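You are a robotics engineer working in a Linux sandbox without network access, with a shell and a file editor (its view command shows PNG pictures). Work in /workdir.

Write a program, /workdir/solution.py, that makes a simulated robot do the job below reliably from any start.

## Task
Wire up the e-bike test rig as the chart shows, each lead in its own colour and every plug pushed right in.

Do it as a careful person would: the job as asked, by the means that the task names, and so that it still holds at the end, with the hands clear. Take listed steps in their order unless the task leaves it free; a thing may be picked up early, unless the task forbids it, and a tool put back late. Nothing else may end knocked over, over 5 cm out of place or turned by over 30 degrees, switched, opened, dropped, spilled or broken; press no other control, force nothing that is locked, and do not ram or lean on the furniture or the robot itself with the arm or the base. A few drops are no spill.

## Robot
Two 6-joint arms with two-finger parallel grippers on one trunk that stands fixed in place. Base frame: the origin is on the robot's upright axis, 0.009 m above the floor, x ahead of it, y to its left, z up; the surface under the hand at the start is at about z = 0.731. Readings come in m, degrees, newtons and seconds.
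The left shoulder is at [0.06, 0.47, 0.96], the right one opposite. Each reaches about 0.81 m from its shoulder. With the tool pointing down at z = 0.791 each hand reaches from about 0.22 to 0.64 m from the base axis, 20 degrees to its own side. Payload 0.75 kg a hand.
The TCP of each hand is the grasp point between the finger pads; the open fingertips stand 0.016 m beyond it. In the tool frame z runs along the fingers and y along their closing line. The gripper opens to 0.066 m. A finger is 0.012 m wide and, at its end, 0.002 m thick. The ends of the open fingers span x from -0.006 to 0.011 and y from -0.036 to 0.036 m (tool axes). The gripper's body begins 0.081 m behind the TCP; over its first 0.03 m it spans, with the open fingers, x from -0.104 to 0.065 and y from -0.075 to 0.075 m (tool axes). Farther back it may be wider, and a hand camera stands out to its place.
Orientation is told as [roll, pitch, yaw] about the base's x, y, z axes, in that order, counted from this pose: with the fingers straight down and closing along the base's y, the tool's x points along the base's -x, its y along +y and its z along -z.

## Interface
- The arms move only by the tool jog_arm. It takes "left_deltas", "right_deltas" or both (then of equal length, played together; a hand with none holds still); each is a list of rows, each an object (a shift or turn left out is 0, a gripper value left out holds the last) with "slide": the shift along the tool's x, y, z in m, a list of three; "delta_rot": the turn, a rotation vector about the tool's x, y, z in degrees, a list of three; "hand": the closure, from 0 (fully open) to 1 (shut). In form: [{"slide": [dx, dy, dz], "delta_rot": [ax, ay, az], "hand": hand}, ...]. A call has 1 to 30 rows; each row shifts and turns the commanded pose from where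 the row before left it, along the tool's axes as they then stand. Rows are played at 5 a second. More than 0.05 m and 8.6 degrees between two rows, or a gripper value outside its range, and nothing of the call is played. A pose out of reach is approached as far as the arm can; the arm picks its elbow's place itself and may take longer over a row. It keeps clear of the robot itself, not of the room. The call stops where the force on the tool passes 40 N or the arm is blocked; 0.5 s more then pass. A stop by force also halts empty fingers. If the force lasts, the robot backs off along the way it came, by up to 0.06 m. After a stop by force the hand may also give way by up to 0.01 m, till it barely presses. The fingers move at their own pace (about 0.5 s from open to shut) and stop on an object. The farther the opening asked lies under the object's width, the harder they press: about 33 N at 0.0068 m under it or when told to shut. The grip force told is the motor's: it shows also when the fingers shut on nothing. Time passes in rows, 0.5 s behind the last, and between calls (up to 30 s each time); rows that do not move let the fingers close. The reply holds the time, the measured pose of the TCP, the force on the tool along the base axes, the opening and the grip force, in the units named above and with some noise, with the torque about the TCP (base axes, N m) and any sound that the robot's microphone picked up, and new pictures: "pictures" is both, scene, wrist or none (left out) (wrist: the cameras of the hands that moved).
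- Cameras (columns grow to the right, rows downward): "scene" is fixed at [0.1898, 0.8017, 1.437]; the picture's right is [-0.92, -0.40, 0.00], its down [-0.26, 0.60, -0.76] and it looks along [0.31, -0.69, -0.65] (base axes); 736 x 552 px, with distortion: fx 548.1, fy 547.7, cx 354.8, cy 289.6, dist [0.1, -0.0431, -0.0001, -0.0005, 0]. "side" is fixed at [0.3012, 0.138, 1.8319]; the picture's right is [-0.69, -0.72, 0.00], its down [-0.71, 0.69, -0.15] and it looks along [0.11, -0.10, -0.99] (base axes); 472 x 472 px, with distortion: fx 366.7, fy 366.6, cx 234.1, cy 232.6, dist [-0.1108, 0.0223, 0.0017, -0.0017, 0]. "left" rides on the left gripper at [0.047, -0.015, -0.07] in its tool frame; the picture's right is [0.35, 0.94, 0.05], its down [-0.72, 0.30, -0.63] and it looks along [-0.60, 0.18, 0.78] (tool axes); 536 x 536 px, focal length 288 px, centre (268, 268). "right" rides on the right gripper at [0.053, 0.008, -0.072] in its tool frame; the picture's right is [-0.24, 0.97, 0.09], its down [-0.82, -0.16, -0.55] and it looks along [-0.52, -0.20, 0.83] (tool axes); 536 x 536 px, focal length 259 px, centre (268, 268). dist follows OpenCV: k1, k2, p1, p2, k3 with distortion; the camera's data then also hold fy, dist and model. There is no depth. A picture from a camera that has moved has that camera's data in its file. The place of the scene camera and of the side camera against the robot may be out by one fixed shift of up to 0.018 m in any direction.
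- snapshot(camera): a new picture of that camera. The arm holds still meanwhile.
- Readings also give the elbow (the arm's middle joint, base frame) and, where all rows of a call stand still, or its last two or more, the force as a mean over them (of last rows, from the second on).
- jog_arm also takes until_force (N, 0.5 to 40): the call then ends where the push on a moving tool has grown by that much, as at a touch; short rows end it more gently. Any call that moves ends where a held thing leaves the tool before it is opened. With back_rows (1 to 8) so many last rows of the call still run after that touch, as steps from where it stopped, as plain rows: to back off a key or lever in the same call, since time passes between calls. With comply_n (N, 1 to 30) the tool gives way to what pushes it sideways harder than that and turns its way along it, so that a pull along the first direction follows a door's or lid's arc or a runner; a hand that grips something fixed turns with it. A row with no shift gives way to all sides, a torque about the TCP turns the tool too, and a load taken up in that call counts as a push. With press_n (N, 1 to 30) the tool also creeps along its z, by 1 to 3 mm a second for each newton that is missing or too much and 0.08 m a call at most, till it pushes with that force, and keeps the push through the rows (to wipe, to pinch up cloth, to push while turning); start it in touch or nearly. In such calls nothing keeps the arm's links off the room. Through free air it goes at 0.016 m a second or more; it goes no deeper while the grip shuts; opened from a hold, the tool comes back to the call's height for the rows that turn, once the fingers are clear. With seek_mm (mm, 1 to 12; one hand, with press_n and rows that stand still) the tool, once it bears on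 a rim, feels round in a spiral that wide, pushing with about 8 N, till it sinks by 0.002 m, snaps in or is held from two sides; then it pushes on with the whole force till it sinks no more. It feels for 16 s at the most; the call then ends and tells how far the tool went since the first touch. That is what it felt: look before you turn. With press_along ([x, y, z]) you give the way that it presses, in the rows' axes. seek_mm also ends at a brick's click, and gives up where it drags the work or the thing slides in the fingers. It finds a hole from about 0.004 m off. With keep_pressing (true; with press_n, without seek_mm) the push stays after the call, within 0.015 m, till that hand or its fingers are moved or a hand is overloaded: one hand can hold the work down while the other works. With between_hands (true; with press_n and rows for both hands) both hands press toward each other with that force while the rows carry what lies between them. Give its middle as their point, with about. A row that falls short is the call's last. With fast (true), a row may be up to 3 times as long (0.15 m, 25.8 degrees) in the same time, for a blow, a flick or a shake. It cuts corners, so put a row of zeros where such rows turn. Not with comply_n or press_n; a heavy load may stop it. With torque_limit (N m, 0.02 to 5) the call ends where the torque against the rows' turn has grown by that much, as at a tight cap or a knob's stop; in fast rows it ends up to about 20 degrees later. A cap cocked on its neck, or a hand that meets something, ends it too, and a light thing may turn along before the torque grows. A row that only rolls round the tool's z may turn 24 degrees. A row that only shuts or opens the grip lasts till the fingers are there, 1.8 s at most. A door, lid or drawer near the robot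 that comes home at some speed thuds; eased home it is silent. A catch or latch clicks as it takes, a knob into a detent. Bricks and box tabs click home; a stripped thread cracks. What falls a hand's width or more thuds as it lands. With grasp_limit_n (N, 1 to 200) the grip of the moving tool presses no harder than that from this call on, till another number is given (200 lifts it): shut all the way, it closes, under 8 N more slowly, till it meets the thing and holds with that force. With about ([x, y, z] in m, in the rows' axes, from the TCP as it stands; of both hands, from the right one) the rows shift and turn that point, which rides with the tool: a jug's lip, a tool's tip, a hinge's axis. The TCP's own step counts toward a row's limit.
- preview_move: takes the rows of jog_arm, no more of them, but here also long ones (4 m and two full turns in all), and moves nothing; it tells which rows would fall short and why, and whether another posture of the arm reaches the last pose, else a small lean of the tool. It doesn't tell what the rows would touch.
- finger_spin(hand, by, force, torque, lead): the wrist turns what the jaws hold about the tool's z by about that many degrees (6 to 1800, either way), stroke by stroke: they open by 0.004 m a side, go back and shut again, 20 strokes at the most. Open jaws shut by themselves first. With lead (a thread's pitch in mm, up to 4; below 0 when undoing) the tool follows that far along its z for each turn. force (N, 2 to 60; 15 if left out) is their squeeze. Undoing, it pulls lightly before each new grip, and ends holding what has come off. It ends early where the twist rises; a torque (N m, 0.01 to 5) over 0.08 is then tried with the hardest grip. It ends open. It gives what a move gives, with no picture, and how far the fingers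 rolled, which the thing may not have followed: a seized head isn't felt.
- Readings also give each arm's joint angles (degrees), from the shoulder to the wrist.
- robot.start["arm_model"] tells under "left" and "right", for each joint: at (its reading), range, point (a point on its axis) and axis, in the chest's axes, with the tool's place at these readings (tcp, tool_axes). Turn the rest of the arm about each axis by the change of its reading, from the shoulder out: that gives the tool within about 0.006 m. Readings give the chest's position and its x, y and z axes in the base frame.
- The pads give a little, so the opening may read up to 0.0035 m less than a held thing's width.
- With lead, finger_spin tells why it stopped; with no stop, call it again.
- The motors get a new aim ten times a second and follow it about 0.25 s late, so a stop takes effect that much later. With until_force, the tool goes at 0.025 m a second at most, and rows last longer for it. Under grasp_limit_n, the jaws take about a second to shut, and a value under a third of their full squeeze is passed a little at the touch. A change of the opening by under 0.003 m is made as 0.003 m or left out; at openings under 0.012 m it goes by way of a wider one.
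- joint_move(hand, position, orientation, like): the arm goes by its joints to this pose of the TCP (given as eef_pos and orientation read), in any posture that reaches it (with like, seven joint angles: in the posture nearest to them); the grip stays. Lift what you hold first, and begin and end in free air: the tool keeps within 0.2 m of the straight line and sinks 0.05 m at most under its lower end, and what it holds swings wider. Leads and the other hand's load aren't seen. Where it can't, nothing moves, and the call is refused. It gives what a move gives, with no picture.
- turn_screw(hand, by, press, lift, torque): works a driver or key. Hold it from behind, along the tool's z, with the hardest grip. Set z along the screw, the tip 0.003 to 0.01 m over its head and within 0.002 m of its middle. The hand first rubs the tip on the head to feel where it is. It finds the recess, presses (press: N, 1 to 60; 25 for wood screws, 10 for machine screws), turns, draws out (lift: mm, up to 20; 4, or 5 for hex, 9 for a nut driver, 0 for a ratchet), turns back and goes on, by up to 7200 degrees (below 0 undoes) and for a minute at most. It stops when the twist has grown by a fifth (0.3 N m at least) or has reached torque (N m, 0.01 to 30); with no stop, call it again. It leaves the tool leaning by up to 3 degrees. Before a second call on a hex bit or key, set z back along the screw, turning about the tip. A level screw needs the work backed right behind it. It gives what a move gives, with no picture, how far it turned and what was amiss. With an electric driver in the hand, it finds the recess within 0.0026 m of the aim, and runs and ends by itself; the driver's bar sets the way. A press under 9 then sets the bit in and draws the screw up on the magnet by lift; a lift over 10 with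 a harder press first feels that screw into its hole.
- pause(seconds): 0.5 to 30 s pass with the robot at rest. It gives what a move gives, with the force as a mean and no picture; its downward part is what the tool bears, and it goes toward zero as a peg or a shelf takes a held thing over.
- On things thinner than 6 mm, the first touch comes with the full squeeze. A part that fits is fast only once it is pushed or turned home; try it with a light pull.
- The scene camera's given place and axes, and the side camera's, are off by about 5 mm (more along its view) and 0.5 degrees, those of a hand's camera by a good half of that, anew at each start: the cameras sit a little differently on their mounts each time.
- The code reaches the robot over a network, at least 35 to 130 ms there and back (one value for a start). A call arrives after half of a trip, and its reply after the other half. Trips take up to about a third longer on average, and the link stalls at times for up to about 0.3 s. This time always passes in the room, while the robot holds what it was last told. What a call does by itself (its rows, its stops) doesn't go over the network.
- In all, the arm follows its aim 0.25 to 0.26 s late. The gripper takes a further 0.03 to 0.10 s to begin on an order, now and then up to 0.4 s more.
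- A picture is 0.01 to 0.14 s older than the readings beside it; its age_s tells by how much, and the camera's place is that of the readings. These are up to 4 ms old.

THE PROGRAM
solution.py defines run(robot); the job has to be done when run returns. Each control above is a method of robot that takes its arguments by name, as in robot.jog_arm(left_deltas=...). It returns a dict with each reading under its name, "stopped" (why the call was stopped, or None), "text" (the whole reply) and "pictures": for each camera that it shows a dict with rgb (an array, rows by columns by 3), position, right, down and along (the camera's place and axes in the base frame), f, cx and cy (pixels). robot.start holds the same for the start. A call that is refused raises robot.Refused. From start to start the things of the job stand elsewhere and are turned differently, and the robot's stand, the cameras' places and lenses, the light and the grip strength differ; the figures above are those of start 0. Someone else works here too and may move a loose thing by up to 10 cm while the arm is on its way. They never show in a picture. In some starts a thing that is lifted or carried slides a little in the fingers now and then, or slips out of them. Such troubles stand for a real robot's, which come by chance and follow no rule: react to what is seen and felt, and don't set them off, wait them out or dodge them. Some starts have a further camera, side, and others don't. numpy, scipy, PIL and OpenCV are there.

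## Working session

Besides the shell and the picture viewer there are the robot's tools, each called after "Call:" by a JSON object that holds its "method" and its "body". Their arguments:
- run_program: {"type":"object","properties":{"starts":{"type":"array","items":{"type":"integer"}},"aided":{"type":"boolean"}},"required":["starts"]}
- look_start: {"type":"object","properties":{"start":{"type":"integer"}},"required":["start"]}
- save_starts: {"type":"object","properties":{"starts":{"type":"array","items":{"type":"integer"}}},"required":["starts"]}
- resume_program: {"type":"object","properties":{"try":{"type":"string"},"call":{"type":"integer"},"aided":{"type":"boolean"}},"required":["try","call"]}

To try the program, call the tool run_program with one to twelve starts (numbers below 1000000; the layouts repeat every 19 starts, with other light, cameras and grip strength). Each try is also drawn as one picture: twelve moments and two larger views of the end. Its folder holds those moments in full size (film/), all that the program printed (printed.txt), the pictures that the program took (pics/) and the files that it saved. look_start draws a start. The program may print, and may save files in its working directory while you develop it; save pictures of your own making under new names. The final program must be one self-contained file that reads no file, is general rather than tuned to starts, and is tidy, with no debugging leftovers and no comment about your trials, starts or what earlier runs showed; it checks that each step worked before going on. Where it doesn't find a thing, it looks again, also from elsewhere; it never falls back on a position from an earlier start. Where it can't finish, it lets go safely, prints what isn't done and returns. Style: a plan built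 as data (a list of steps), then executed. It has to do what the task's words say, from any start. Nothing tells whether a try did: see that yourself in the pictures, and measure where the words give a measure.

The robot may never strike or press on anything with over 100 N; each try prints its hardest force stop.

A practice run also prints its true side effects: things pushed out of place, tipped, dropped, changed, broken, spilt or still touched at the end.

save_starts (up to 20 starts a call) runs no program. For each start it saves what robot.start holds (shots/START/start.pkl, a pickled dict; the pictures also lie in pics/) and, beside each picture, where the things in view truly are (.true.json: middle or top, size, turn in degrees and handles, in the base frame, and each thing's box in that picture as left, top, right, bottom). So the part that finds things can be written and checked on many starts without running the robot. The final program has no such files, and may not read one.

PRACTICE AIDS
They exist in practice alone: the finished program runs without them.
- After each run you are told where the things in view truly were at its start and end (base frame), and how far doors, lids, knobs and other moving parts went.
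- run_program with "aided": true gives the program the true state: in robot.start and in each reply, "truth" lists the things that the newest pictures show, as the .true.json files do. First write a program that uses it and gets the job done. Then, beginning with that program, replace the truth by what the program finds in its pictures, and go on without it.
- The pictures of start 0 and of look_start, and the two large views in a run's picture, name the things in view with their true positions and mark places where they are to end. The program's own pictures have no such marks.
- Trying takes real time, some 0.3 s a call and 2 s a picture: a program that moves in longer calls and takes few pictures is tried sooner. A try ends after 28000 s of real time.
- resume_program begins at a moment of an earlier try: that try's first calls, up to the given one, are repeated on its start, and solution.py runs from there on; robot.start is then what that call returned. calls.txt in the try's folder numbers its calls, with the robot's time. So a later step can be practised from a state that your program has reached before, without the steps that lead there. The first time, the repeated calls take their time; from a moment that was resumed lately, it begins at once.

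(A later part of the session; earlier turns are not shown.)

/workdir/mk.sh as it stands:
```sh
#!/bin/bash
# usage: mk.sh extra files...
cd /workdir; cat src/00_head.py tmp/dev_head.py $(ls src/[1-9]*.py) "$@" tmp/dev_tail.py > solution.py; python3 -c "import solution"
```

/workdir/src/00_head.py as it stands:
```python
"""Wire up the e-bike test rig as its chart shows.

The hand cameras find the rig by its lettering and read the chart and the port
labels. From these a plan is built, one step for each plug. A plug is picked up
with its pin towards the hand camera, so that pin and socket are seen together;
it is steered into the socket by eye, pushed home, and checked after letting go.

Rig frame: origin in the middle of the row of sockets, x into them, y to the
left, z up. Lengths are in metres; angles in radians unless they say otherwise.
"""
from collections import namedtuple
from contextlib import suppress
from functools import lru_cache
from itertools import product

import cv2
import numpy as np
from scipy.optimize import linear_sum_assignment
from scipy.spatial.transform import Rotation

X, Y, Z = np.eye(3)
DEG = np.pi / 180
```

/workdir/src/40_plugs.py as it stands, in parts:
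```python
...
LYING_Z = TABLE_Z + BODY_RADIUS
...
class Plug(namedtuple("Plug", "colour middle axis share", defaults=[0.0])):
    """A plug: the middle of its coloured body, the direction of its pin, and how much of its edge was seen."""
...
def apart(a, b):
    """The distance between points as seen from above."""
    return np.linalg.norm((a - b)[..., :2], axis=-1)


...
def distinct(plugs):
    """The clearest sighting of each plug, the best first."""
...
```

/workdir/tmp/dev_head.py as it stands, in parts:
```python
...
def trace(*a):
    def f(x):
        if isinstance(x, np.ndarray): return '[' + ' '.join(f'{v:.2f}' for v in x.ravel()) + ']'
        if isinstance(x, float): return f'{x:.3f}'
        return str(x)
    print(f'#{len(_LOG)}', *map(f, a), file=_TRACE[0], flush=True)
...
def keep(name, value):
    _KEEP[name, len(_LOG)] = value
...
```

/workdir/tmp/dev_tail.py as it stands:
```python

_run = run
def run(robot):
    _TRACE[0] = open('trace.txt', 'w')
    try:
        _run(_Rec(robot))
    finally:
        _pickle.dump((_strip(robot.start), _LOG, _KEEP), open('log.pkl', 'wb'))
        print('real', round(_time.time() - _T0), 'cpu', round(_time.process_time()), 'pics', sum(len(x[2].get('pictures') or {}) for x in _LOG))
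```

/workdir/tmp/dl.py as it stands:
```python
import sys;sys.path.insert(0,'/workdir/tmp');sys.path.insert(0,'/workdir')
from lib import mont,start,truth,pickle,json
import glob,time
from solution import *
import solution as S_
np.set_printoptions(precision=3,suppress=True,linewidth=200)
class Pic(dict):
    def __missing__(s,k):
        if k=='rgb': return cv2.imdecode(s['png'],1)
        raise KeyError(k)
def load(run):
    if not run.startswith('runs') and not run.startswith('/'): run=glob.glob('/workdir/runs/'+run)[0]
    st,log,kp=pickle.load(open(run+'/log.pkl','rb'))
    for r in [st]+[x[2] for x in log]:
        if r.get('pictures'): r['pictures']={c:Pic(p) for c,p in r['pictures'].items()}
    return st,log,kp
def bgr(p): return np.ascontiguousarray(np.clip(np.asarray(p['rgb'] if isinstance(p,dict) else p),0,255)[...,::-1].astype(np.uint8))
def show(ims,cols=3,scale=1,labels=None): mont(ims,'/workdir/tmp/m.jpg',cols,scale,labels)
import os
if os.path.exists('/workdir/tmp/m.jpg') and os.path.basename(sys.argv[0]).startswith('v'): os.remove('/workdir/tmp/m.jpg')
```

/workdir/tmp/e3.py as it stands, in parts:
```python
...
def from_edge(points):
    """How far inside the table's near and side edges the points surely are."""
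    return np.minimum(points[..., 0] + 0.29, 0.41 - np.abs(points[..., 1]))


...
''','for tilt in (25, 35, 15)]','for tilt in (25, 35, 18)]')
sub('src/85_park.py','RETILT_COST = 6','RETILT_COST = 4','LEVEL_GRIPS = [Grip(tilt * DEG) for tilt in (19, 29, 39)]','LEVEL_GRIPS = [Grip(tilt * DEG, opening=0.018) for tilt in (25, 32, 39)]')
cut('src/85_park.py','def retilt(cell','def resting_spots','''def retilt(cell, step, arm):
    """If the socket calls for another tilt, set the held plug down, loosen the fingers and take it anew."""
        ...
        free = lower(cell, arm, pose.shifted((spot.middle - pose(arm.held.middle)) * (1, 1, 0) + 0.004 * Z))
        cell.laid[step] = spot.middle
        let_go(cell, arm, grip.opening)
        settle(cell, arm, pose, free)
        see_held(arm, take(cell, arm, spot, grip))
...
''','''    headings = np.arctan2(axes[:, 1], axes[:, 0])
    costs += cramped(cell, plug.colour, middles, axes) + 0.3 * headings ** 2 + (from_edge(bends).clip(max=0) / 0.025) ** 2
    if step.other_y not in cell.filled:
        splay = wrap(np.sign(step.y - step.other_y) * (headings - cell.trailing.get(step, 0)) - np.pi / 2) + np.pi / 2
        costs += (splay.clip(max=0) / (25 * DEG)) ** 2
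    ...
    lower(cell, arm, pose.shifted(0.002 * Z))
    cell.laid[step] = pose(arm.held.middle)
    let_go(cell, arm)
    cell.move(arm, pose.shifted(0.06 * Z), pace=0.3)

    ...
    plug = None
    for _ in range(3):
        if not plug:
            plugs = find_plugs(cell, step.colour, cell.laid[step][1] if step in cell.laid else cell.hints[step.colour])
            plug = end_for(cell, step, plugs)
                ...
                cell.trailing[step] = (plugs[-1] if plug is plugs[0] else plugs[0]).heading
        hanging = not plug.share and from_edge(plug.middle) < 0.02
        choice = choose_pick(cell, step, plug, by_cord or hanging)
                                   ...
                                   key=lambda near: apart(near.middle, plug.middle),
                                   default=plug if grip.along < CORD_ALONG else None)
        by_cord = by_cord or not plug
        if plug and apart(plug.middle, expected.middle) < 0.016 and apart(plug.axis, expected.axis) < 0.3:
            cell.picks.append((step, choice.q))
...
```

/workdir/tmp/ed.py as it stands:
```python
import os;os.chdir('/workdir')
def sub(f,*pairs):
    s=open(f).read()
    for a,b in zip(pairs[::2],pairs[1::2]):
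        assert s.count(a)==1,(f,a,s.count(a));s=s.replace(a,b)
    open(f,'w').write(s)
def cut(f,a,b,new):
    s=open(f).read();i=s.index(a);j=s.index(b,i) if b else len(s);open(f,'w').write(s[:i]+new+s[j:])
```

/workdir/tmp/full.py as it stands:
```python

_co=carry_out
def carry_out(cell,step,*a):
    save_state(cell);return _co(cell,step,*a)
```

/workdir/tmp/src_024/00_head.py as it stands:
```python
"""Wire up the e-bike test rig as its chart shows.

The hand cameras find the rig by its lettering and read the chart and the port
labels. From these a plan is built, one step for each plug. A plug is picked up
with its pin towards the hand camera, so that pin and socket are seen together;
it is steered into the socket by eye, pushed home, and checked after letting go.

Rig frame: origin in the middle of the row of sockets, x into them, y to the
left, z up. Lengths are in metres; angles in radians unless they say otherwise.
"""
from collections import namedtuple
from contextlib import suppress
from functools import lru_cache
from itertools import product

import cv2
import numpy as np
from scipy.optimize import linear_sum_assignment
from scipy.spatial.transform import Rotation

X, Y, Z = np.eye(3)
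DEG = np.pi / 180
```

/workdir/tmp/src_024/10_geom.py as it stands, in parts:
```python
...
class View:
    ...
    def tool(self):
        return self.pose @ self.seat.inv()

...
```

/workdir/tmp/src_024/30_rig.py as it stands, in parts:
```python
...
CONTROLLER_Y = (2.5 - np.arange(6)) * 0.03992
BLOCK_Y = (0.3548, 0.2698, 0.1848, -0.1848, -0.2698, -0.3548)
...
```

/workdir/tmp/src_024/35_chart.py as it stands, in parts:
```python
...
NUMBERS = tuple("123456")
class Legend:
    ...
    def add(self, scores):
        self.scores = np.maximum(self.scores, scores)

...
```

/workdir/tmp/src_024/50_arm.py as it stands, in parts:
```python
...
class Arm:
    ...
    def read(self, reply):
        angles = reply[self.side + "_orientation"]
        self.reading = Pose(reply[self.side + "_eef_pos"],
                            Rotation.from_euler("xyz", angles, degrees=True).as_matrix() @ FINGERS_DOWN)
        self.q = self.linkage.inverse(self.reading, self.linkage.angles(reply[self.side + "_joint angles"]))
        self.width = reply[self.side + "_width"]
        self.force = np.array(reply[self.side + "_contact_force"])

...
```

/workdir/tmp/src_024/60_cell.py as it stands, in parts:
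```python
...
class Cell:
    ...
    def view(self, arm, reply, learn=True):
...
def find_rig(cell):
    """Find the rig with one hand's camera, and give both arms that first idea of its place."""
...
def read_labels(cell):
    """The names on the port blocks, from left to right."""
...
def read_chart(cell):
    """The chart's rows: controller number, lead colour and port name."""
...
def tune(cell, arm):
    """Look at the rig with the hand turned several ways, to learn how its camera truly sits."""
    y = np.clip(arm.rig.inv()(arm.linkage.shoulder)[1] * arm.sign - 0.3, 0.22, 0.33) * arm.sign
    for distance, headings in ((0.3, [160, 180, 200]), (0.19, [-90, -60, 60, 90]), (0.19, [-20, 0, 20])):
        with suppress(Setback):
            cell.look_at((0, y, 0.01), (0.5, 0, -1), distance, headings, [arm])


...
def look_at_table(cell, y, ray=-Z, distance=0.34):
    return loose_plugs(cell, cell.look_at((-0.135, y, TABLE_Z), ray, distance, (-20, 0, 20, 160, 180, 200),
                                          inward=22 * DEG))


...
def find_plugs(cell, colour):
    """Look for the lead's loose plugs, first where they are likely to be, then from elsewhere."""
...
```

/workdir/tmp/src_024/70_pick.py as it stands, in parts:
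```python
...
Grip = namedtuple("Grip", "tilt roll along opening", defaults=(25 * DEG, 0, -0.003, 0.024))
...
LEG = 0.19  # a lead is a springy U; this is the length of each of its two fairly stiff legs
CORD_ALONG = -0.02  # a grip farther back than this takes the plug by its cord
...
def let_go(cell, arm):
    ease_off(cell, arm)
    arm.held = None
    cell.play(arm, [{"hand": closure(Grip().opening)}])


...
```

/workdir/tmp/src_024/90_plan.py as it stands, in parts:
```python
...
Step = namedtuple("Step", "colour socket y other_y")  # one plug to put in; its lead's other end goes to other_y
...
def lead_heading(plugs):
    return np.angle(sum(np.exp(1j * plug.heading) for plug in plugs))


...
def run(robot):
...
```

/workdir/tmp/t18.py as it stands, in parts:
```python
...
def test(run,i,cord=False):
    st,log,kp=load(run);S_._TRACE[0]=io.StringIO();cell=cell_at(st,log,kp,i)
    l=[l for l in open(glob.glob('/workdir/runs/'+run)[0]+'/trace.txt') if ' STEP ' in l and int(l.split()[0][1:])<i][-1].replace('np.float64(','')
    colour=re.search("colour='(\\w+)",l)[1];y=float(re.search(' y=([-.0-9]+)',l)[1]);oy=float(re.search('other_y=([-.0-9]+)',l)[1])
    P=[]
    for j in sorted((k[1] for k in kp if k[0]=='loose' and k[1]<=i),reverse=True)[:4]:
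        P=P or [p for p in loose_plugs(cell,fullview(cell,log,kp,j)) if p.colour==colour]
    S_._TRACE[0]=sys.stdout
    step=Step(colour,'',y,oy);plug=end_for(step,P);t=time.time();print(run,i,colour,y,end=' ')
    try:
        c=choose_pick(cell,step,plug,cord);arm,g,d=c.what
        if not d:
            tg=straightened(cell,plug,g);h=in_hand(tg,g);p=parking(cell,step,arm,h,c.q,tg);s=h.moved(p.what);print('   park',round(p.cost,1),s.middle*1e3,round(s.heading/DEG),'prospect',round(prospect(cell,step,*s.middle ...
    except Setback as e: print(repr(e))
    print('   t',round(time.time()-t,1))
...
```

```bash
cd /workdir/tmp; grep -h " grasp -[0-9][0-9][0-9]\?\.[0-9]* " ../runs/0{15,16,19,20,24}*/trace.txt | awk '$3<-20{printf "%s ", $5}'; python3 - <<'EOF'
s=open('e3.py').read()
s=s.replace('''        cell.laid[step] = spot.middle
        let_go(cell, arm, grip.opening)
''','''        leave_lying(cell, step, arm, grip.opening)
''').replace('''    cell.laid[step] = pose(arm.held.middle)
    let_go(cell, arm)
''','''    leave_lying(cell, step, arm)
''').replace("""'''def retilt(cell, step, arm):""","""'''def leave_lying(cell, step, arm, opening=Grip().opening):
    cell.laid[step] = arm.tool(arm.held.middle)
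    cell.hints[step.colour] = cell.laid[step][1]
    let_go(cell, arm, opening)


def retilt(cell, step, arm):""").replace(", cell.laid[step][1] if step in cell.laid else cell.hints[step.colour])",")").replace('''    for _ in range(3):
        if not plug:''','''    for last in (False, False, True):
        if not plug:''').replace('''default=plug if grip.along < CORD_ALONG else None)
        by_cord = by_cord or not plug
''','''default=plug if last or grip.along < CORD_ALONG else None)
''').replace('''        hanging = not plug.share''','''        cell.hints[step.colour] = plug.middle[1]
        hanging = not plug.share''')
s+='''
sub('src/90_plan.py',"""            with suppress(Setback):
                let_go(cell, arm)""","""            with suppress(Setback):
                leave_lying(cell, step, arm)""")
sub('src/00_head.py','import product','import combinations, permutations, product')
cut('src/90_plan.py','def make_plan','def run(',\'\'\'def lead_steps(colour, sockets, ends):
    """A lead's two steps. Its plug on the rig's side goes first, so that the other trails behind in the open."""
    (first_y, first), (second_y, second) = sorted(sockets, reverse=bool(lead_heading(ends) < 0))
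    return Step(colour, first, first_y, second_y), Step(colour, second, second_y, first_y)


def burial(step, later, ends):
    """How badly the step's lead, once plugged in, lies over the lead with these ends that goes in later."""
    half, angles = abs(step.y - step.other_y) / 2, np.linspace(0, np.pi, 40)
    loop = np.c_[-0.045 - (1.2 * LEG - 0.6 * half) * np.sin(angles),
                 (step.y + step.other_y) / 2 + half * np.cos(angles), np.full(len(angles), LYING_Z)]
    cost = 0
    for plug in ends:
        leg = plug.middle - np.outer(np.linspace(0, LEG, 20), plug.axis)
        covered = np.exp(-(apart(leg[:, None], loop).min(axis=1) / 0.03) ** 2)
        hooked = 1 + 2 * ((later.y * Y - leg) @ plug.axis < 0)  # the plug has to go back over the crossing
        cost += np.max(covered * hooked * np.linspace(1, 0.3, len(leg)))
    return cost


def make_plan(cell):
    """One step for each plug, the leads in the order in which they bury one another least."""
    find_rig(cell)
    ports = dict(zip(read_labels(cell), BLOCK_Y))
    for arm in cell.arms:
        tune(cell, arm)
    plugs, ends, steps = [], {}, {}
    for y in (-0.29, 0, 0.29):
        with suppress(Setback):
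            plugs = distinct(plugs + look_at_table(cell, y))
    for number, colour, port in read_chart(cell):
        ends[colour] = [plug for plug in plugs if plug.colour == colour][:2] or find_plugs(cell, colour)
        cell.hints[colour] = ends[colour][0].middle[1]
        steps[colour] = lead_steps(colour, [(CONTROLLER_Y[NUMBERS.index(number)], f"controller {number}"),
                                            (ports[port], port)], ends[colour])
    harm = {(first, later): burial(steps[first][0], steps[later][0], ends[later]) + 2 * ends[later][0].middle[0]
            for first, later in permutations(steps, 2)}
    order = min(permutations(steps), key=lambda order: sum(harm[pair] for pair in combinations(order, 2)))
    trace("order", order, *[(pair, round(burial(steps[pair[0]][0], steps[pair[1]][0], ends[pair[1]]), 1)) for pair in combinations(order, 2) if harm[pair] > 0])
    return [step for colour in order for step in steps[colour]]


\'\'\')
'''
open('e3.py','w').write(s)
EOF
python3 e3.py; cd ..; ./mk.sh tmp/full.py; cd tmp; cat > t35.py <<'EOF'
from dl import *
CH=dict(yellow=(0,2),red=(1,0),purple=(2,4),green=(3,1),orange=(4,5),blue=(5,3))
seen=set()
for d in sorted(glob.glob('/workdir/runs/0[12]*'))[::-1]:
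    n=int(d.split('start')[-1])%19
    if n in seen or int(d.split('/')[-1][:3]) not in(15,16,19,20,24): continue
    try: st,log,kp=load(d)
    except: continue
    ks=[k[1] for k in kp if k[0]=='state']
    if not ks: continue
    P=distinct([Plug(*p) for k in kp if k[0]=='loose' and k[1]<=min(ks) for p in kp[k]])
    ends={c:[p for p in P if p.colour==c][:2] for c in CH}
    if not all(ends.values()): continue
    seen.add(n)
    steps={c:lead_steps(c,[(CONTROLLER_Y[a],''),(BLOCK_Y[b],'')],ends[c]) for c,(a,b) in CH.items()}
    B={(a,b):burial(steps[a][0],steps[b][0],ends[b]) for a,b in permutations(CH,2)};H={k:v+2*ends[k[1]][0].middle[0] for k,v in B.items()}
    o=min(permutations(CH),key=lambda o:sum(H[p] for p in combinations(o,2)));o0=sorted(CH,key=lambda c:-np.mean([p.middle[0] for p in ends[c]]))
    f=lambda o:''.join(c[0] for c in o)+' '+' '.join(f'{a[0]}{b[0]}{B[a,b]:.1f}' for a,b in combinations(o,2) if B[a,b]>.3)
    print(n,'old',f(o0),'| new',f(o),'|',*[f"{c[0]}({ends[c][0].middle[0]*100:.0f},{ends[c][0].middle[1]*100:.0f},{ends[c][0].heading/DEG:.0f}){len(ends[c])}" for c in o])
EOF
python3 t35.py
```

```text
2.100 3.000 3.000 2.000 2.600 2.700 2.200 9 old pbygro py0.7 pr1.0 po1.3 by1.4 br0.4 bo2.3 yg1.8 go0.3 | new ypobgr yb0.7 yg1.8 po1.3 pr1.0 or2.0 br0.4 | y(-12,-3,92)2 p(-5,-36,-95)2 o(-26,4,98)2 b(-6,40,85)2 g(-20,36,111)2 r(-21,-40,-104)2
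8 old pbygor py2.1 po3.4 bo3.8 br0.4 yg2.9 | new yopbgr yg2.9 op1.7 br0.4 | y(-6,7,128)2 o(-26,-4,119)2 p(-8,-26,-87)2 b(-9,36,116)2 g(-24,29,83)2 r(-27,-37,-78)2
0 old byporg by1.1 bp0.8 br2.2 yo2.2 pr2.6 or3.5 | new byrpog by1.1 br2.2 bp0.8 yo2.2 | b(-5,34,65)2 y(-12,2,89)2 r(-20,-34,-110)2 p(-16,-40,-95)2 o(-21,10,75)1 g(-26,33,63)2
1 old byprog by0.5 bp0.3 br4.5 bo3.5 yg0.5 pr4.7 po4.0 rg2.1 | new bygrop by0.5 br4.5 bo3.5 bp0.3 yg0.5 go0.4 op3.6 | b(-12,37,91)2 y(-16,9,71)2 g(-22,40,108)2 r(-13,-24,-86)2 o(-18,0,108)2 p(-16,-41,-82)2
7 old ypborg yb1.0 yo5.6 yg0.4 po3.5 pr0.8 bo0.6 br3.1 or2.6 rg0.4 | new oypbgr oy1.5 op3.7 or2.6 yb1.0 yg0.4 pr0.8 br3.1 | o(-14,11,103)2 y(-7,1,86)2 p(-10,-32,-88)2 b(-6,35,60)2 g(-25,39,82)2 r(-23,-27,-77)2
18 old gbypro gb1.4 gy1.5 br3.6 bo2.1 pr2.8 | new gyrpob gy1.5 gb1.4 yb1.0 rb2.7 | g(-12,28,94)2 y(-10,8,62)2 r(-20,-28,-108)2 p(-18,-38,-104)2 o(-27,-3,78)2 b(-12,35,73)1
15 old ypborg yb3.5 yg1.2 bo1.0 | new bypogr by0.8 bp1.2 bo1.0 yg1.2 | b(-8,28,115)2 y(-5,6,86)2 p(-12,-37,-62)2 o(-25,3,79)2 g(-27,35,92)2 r(-26,-35,-63)2
16 old pyborg py2.0 po0.8 pr2.3 yb3.0 yo5.7 yg1.9 br2.1 or2.9 rg0.9 | new pobygr po0.8 py2.0 pr2.3 oy1.5 or2.9 by1.2 br2.1 yg1.9 | p(-10,-35,-107)2 o(-15,12,63)2 b(-16,31,103)2 y(-7,1,106)2 g(-22,35,98)2 r(-26,-33,-113)2
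10 old ypborg yb3.2 yo5.7 yg2.7 po1.9 pr4.1 br3.5 or4.9 rg2.7 | new rpobgy ro3.1 rb3.0 rg2.7 ry1.7 po1.9 py1.5 oy0.9 by0.6 gy1.2 | r(-22,-27,-114)2 p(-6,-33,-80)2 o(-21,12,96)2 b(-13,31,77)2 g(-19,32,100)2 y(-8,9,80)2
4 old ypbrog yb4.2 yg0.9 br1.4 bo0.5 | new byprog bp0.5 br1.4 bo0.5 yg0.9 | b(-21,25,84)2 y(-9,12,65)2 p(-11,-39,-109)2 r(-22,-31,-65)2 o(-20,4,67)2 g(-25,35,75)2
3 old pbygor py1.1 po3.4 pr1.9 bo2.9 br3.6 yg3.6 go2.0 or3.2 | new opbgyr op1.4 oy0.5 or3.2 py1.1 pr1.9 br3.6 gy0.8 | o(-22,2,101)2 p(-1,-23,-87)2 b(-11,37,101)2 g(-14,28,79)2 y(-7,13,103)2 r(-22,-27,-86)2
13 old byoprg by1.0 bo1.3 bp0.4 br1.3 yo5.4 op2.7 | new obyprg oy1.2 op2.7 by1.0 bp0.4 br1.3 | o(-18,10,96)2 b(-5,34,94)2 y(-17,2,110)2 p(-14,-33,-46)2 r(-23,-31,-88)1 g(-25,35,-79)1grep: ../runs/016*/trace.txt: No such file or directory
```

```bash
cd /workdir/tmp; python3 - <<'EOF'
from ed import *
sub('src/90_plan.py','cost += np.max(covered * hooked','cost += covered[0] + np.max(covered * hooked')
EOF
cat > flex.py <<'EOF'

_push=push
def push(cell,arm,*a):
    play=cell.play;n=[0]
    def p(arm,rows,**k):
        n[0]+=1;look=n[0]>7 and n[0]%4==0
        r=play(arm,rows,look,**k)
        if look: cell.view(arm,r,learn=False);keep('flex',(arm.tool.p,arm.tool.R,arm.q,arm.rig.R,arm.force,tuple(arm.held),a[1]))
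        return r
    cell.play=p;keep('flex0',(arm.tool.p,arm.tool.R,arm.q,arm.rig.R,arm.force,tuple(arm.held),a[1]))
    try: return _push(cell,arm,*a)
    finally: del cell.play
EOF
cd ..; ./mk.sh tmp/full.py tmp/flex.py; cd tmp; cat st.py | head -30; sed -i 's/plug=end_for(step,P)/plug=end_for(cell,step,P);cell.trailing[step]=(P[-1] if plug is P[0] else P[0]).heading/' t18.py; python3 t18.py 024_start8#27 024_start8#725 024_start20#42 024_start9#26 024_start9#211 024_start20#437 024_start8#338 024_start20#678
```

```text
from vh import *
S_._TRACE[0]=open('/dev/null','w')
class R:
    Refused=Exception
def cell_at(st,log,kp,i):
    k=max(k[1] for k in kp if k[0]=='state' and k[1]<=i)
    r=R();r.start=dict(st);r.start.update(log[i-1][2])
    cell=load_state(r,kp['state',k])[0]
    for j in range(max(1,i-25),i+1):
        if ('loose',j) in kp: loose_plugs(cell,fullview(cell,log,kp,j))
    return cell
def fullview(cell,log,kp,i):
    return getview(log,kp,i)
024_start8 27 purple 0.01996 #0 pick 20.316 right [-30.21 -259.58 -30.22] -87.271 [12.00 20.00 -3.00] False [47.36 57.18 45.73 -25.16 68.32 -42.60]
   park 10.0 [-80.  -75.  -28.5] -17 prospect 0.0   t 2.4
024_start8 725 red 0.3548 #0 pick 32.859 right [-240.27 -358.09 -30.27] -57.746 [12.00 0.00 -3.00] False [52.53 19.48 113.84 -17.13 48.64 -65.55]
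   park 25.3 [-155.  -180.   -28.5] 4 prospect 1.2   t 4.5
024_start20 42 blue -0.1848 #0 pick 7.095 left [-112.77 181.10 -29.80] 13.316 [37.00 0.00 -3.00] True [-22.42 15.25 126.67 67.96 29.34 79.95]
   t 0.3
024_start9 26 purple 0.01996 #0 pick 12.005 right [-51.76 -362.24 -32.35] -94.730 [25.00 10.00 -3.00] False [40.01 44.36 72.22 -18.72 78.44 -28.46]
   park 5.8 [ -80.  -180.   -28.5] -32 prospect 0.3   t 1.6
024_start9 211 yellow 0.0998 #0 pick 1.866 left [-119.48 -24.98 -32.30] 91.922 [19.00 -9.00 -3.00] True [-55.08 58.29 43.63 17.23 88.90 31.57]
   t 0.3
024_start20 437 purple -0.2698 #0 pick 11.484 right [-196.06 -304.82 -30.34] -77.524 [19.00 9.00 -3.00] True [53.98 58.25 40.33 -23.12 85.72 -51.57]
   t 0.2
024_start8 338 blue -0.1848 #0 pick 14.600 left [-50.16 382.25 -30.59] 116.174 [12.00 -9.00 2.00] True [-5.36 25.34 104.50 21.30 52.21 37.44]
   t 2.6
024_start20 678 orange -0.3548 #0 pick 29.625 left [-268.80 172.59 -33.24] -171.352 [25.00 0.00 -3.00] False [-8.34 26.01 102.62 -11.53 78.81 -15.89]
   park 23.4 [-215.  -285.   -28.5] -90 prospect 11.5   t 11.6
```

```bash
cd /workdir/tmp; python3 - <<'EOF'
from ed import *
sub('src/85_park.py',''' + 0.3 * headings ** 2 + (from_edge(bends).clip(max=0) / 0.025) ** 2
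''',''' + 0.3 * headings ** 2
    costs += (from_edge(middles - LEG * axes).clip(max=0) / 0.02) ** 2
''')
EOF
cd ..; ./mk.sh tmp/full.py tmp/flex.py; cd tmp;python3 t18.py 024_start8#725  024_start20#678 024_start9#450
```

```text
024_start8 725 red 0.3548 #0 pick 11.168 right [-240.27 -358.09 -30.27] -57.746 [12.00 0.00 -3.00] False [52.53 19.48 113.84 -17.13 48.64 -65.55]
   park 3.6 [-140.   -90.   -28.5] 20 prospect 0.0   t 1.2
024_start20 678 orange -0.3548 #0 pick 29.625 left [-268.80 172.59 -33.24] -171.352 [25.00 0.00 -3.00] False [-8.34 26.01 102.62 -11.53 78.81 -15.89]
   park 23.4 [-215.  -285.   -28.5] -90 prospect 11.5   t 12.3
024_start9 450 red 0.3548 #0 pick 8.452 right [-206.25 -399.98 -31.46] -104.325 [25.00 0.00 -3.00] False [45.68 28.18 102.62 -5.56 72.36 -17.98]
   park 2.9 [-200.  -240.   -28.5] -73 prospect 1.0   t 2.6
```

Call:
{"method": "run_program", "body": {"starts": [8,11,12,14]}}

```text
start 8: the program ran to its end; ended at 988 s after 679 calls; force stops 1, the hardest at 40 N; side effects: none; picture: runs/025_start8/film.png
truly, at the start (base frame, m): yellow lead middle [0.498, 0.081, 0.738]; yellow plug middle [0.442, 0.174, 0.74], turned -144.0 degrees; yellow plug middle [0.477, 0.207, 0.74], turned -138.0 degrees; red lead middle [0.302, -0.128, 0.736]; red plug middle [0.316, -0.252, 0.74], turned -163.0 degrees; red plug middle [0.362, -0.237, 0.74], turned -163.0 degrees; purple lead middle [0.502, -0.001, 0.736]; purple plug middle [0.496, -0.126, 0.74], turned 9.0 degrees; purple plug middle [0.543, -0.119, 0.74], turned -172.0 degrees; green lead middle [0.299, 0.284, 0.736]; green plug middle [0.278, 0.407, 0.74], turned 0.0 degrees; green plug middle [0.326, 0.406, 0.74], turned -1.0 degrees; orange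 lead middle [0.382, -0.013, 0.736]; orange plug middle [0.292, 0.074, 0.74], turned 36.0 degrees; orange plug middle [0.331, 0.101, 0.74], turned -145.0 degrees; blue lead middle [0.483, 0.391, 0.736]
truly, at the end (base frame, m): yellow lead middle [0.4, 0.277, 0.747]; yellow plug middle [0.515, 0.324, 0.768], turned -14.0 degrees; yellow plug middle [0.523, 0.24, 0.767], turned 90.0 degrees; red lead middle [0.419, 0.337, 0.755]; red plug middle [0.528, 0.2, 0.768], turned -47.0 degrees; red plug middle [0.497, 0.493, 0.768], turned -83.0 degrees; purple lead middle [0.52, 0.029, 0.764]; purple plug middle [0.561, -0.127, 0.768], turned -85.0 degrees; purple plug middle [0.532, 0.16, 0.767], turned -88.0 degrees; green lead middle [0.425, 0.255, 0.754]; green plug middle [0.506, 0.409, 0.768], turned -101.0 degrees; green plug middle [0.536, 0.121, 0.768], turned 160.0 degrees; orange lead middle [0.464, -0.079, 0.75]; orange plug middle [0.539, 0.08, 0.767], turned 93.0 degrees; orange plug middle [0.57, -0.212, 0.767], turned 84.0 degrees; blue lead middle [0.504, 0.036, 0.761]
12 of 12 plugs are right in.
real 1376 cpu 67 pics 185

start 11: the program ran to its end; ended at 1824 s after 1782 calls; force stops 0; side effects: none; picture: runs/025_start11/film.png
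truly, at the start (base frame, m): yellow lead middle [0.446, -0.153, 0.737]; yellow plug middle [0.377, -0.052, 0.74], turned 27.0 degrees; yellow plug middle [0.42, -0.031, 0.74], turned -154.0 degrees; red lead middle [0.321, -0.245, 0.738]; red plug middle [0.275, -0.36, 0.74], turned 169.0 degrees; red plug middle [0.32, -0.37, 0.74], turned 169.0 degrees; purple lead middle [0.377, -0.347, 0.736]; purple plug middle [0.319, -0.458, 0.74], turned -15.0 degrees; purple plug middle [0.365, -0.471, 0.74], turned 163.0 degrees; green lead middle [0.24, 0.128, 0.736]; green plug middle [0.268, 0.25, 0.74], turned -24.0 degrees; green plug middle [0.312, 0.23, 0.74], turned -24.0 degrees; orange lead middle [0.345, -0.1, 0.738]; orange plug middle [0.309, 0.018, 0.74], turned -175.0 degrees; orange plug middle [0.357, 0.026, 0.74], turned -175.0 degrees; blue lead middle [0.438, 0.152, 0.736]
truly, at the end (base frame, m): yellow lead middle [0.393, 0.002, 0.754]; yellow plug middle [0.491, 0.09, 0.768], turned -79.0 degrees; yellow plug middle [0.489, 0.007, 0.767], turned 83.0 degrees; red lead middle [0.312, -0.257, 0.737]; red plug middle [0.225, -0.365, 0.74], turned -23.0 degrees; red plug middle [0.332, -0.383, 0.741], turned -108.0 degrees; purple lead middle [0.377, -0.347, 0.736]; purple plug middle [0.319, -0.458, 0.74], turned -16.0 degrees; purple plug middle [0.365, -0.471, 0.74], turned 163.0 degrees; green lead middle [0.241, 0.026, 0.737]; green plug middle [0.289, 0.169, 0.74], turned -24.0 degrees; green plug middle [0.385, -0.011, 0.741], turned -148.0 degrees; orange lead middle [0.392, -0.303, 0.752]; orange plug middle [0.487, -0.154, 0.768], turned -124.0 degrees; orange plug middle [0.483, -0.449, 0.768], turned 89.0 degrees; blue lead middle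 [0.365, -0.238, 0.754]
Not done: orange lead to THROTTLE (a move was cut short (out of reach)).
Not done: orange lead to controller 5 (a move was cut short (out of reach)).
Not done: blue lead to HORN (a move was cut short (out of reach)).
Not done: blue lead to controller 6 (a move was cut short (out of reach)).
Not done: yellow lead to controller 1 (a move was cut short (out of reach)).
Not done: yellow lead to HEADLAMP (a move was cut short (out of reach)).
Not done: green lead to controller 4 (no loose green plug was found).
Not done: green lead to DISPLAY (no loose green plug was found).
Not done: red lead to BRAKE (no loose red plug was found).
Not done: red lead to controller 2 (no loose red plug was found).
Not done: purple lead to controller 3 (no loose purple plug was found).
Not done: purple lead to TAIL LAMP (no loose purple plug was found).
0 of 12 plugs are right in.
real 1808 cpu 126 pics 118

start 12: the program ran to its end; ended at 1309 s after 847 calls; force stops 1, the hardest at 40 N; side effects: none; picture: runs/025_start12/film.png
truly, at the start (base frame, m): yellow lead middle [0.378, -0.12, 0.737]; yellow plug middle [0.393, 0.005, 0.738], turned 168.0 degrees; yellow plug middle [0.435, -0.012, 0.738], turned 165.0 degrees; red lead middle [0.267, -0.242, 0.737]; red plug middle [0.238, -0.367, 0.738], turned -3.0 degrees; red plug middle [0.284, -0.36, 0.738], turned -12.0 degrees; purple lead middle [0.301, -0.165, 0.737]; purple plug middle [0.348, -0.285, 0.738], turned 24.0 degrees; purple plug middle [0.386, -0.252, 0.739], turned -13.0 degrees; green lead middle [0.283, 0.255, 0.734]; green plug middle [0.267, 0.379, 0.738], turned -2.0 degrees; green plug middle [0.315, 0.376, 0.738], turned -3.0 degrees; orange lead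 middle [0.304, -0.198, 0.735]; orange plug middle [0.288, -0.067, 0.739], turned -141.0 degrees; orange plug middle [0.355, -0.088, 0.738], turned -8.0 degrees; blue lead middle [0.366, 0.231, 0.734]
truly, at the end (base frame, m): yellow lead middle [0.389, 0.099, 0.745]; yellow plug middle [0.511, 0.145, 0.765], turned 44.0 degrees; yellow plug middle [0.506, 0.06, 0.765], turned 83.0 degrees; red lead middle [0.464, 0.154, 0.777]; red plug middle [0.521, 0.314, 0.765], turned 89.0 degrees; purple lead middle [0.437, -0.14, 0.765]; purple plug middle [0.483, -0.308, 0.766], turned -98.0 degrees; purple plug middle [0.501, -0.021, 0.765], turned -171.0 degrees; green lead middle [0.412, 0.091, 0.75]; green plug middle [0.516, 0.229, 0.765], turned -75.0 degrees; green plug middle [0.499, -0.059, 0.766], turned -97.0 degrees; orange lead middle [0.426, -0.208, 0.76]; orange plug middle [0.496, -0.099, 0.766], turned 147.0 degrees; orange plug middle [0.478, -0.394, 0.765], turned -87.0 degrees; blue lead middle [0.449, -0.107, 0.769]; blue plug middle [0.494, -0.14, 0.765], turned -76.0 degrees
Not done: red lead to controller 2 (the plug is not right in).
11 of 12 plugs are right in.
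real 2584 cpu 101 pics 254

start 14: the program ran to its end; ended at 67 s after 33 calls; force stops 0; side effects: none; picture: runs/025_start14/film.png
truly, at the start (base frame, m): yellow lead middle [0.363, -0.177, 0.738]; yellow plug middle [0.381, -0.053, 0.738], turned -179.0 degrees; yellow plug middle [0.436, -0.073, 0.737], turned 159.0 degrees; red lead middle [0.347, -0.19, 0.737]; red plug middle [0.282, -0.298, 0.737], turned 163.0 degrees; red plug middle [0.337, -0.317, 0.737], turned 168.0 degrees; purple lead middle [0.373, -0.247, 0.735]; purple plug middle [0.4, -0.373, 0.737], turned -157.0 degrees; purple plug middle [0.461, -0.337, 0.737], turned -149.0 degrees; green lead middle [0.289, 0.236, 0.733]; green plug middle [0.262, 0.358, 0.737], turned 3.0 degrees; green plug middle [0.31, 0.36, 0.737], turned 2.0 degrees; orange lead middle [0.345, -0.064, 0.734]; orange plug middle [0.345, 0.061, 0.737], turned 169.0 degrees; orange plug middle [0.392, 0.051, 0.737], turned 169.0 degrees; blue lead middle [0.467, 0.224, 0.733]
truly, at the end (base frame, m): yellow lead middle [0.363, -0.177, 0.738]; yellow plug middle [0.381, -0.053, 0.738], turned -179.0 degrees; yellow plug middle [0.436, -0.073, 0.737], turned 159.0 degrees; red lead middle [0.347, -0.19, 0.737]; red plug middle [0.282, -0.298, 0.737], turned 163.0 degrees; red plug middle [0.337, -0.317, 0.737], turned 168.0 degrees; purple lead middle [0.373, -0.247, 0.735]; purple plug middle [0.4, -0.373, 0.737], turned -157.0 degrees; purple plug middle [0.461, -0.337, 0.737], turned -149.0 degrees; green lead middle [0.289, 0.236, 0.733]; green plug middle [0.262, 0.358, 0.737], turned 3.0 degrees; green plug middle [0.31, 0.36, 0.737], turned 2.0 degrees; orange lead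 middle [0.345, -0.064, 0.734]; orange plug middle [0.345, 0.061, 0.737], turned 169.0 degrees; orange plug middle [0.392, 0.051, 0.737], turned 169.0 degrees; blue lead middle [0.467, 0.224, 0.733]
Nothing is wired: the chart could not be read.
real 62 cpu 8 pics 20
```

```bash
cd /workdir; ls; ls runs 2>/dev/null | tail -12; wc -l src/*; cat tmp/tr.sh; cat mk.sh
```

```text
mk.sh
pics
runs
shots
solution.py
src
start0
tmp
020_start7
021_start20
022_start20
023_start20
024_start20
024_start38
024_start8
024_start9
025_start11
025_start12
025_start14
025_start8
   22 src/00_head.py
  104 src/10_geom.py
  138 src/20_print.py
   81 src/30_rig.py
   60 src/35_chart.py
  285 src/40_plugs.py
  290 src/50_arm.py
  278 src/60_cell.py
  163 src/70_pick.py
  177 src/80_insert.py
  167 src/85_park.py
  216 src/90_plan.py
 1981 total
#!/bin/bash
# tr.sh RUN from to [pattern]
awk -v a=${2:-0} -v b=${3:-99999} '{n=substr($1,2)+0; if(n>=a&&n<=b)print}' /workdir/runs/$1/trace.txt | grep -E "${4:-STEP|SETBACK|pick|park|seen}" | sed -E 's/([0-9])\.([0-9])[0-9]+/\1.\2/g; s/Step\(colour=//; s/, y=.*//; s/socket=//' | grep -v "heard: snap *$" | cut -c1-${5:-170} | head -${6:-50}
#!/bin/bash
# usage: mk.sh extra files...
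cd /workdir; cat src/00_head.py tmp/dev_head.py $(ls src/[1-9]*.py) "$@" tmp/dev_tail.py > solution.py; python3 -c "import solution"
```

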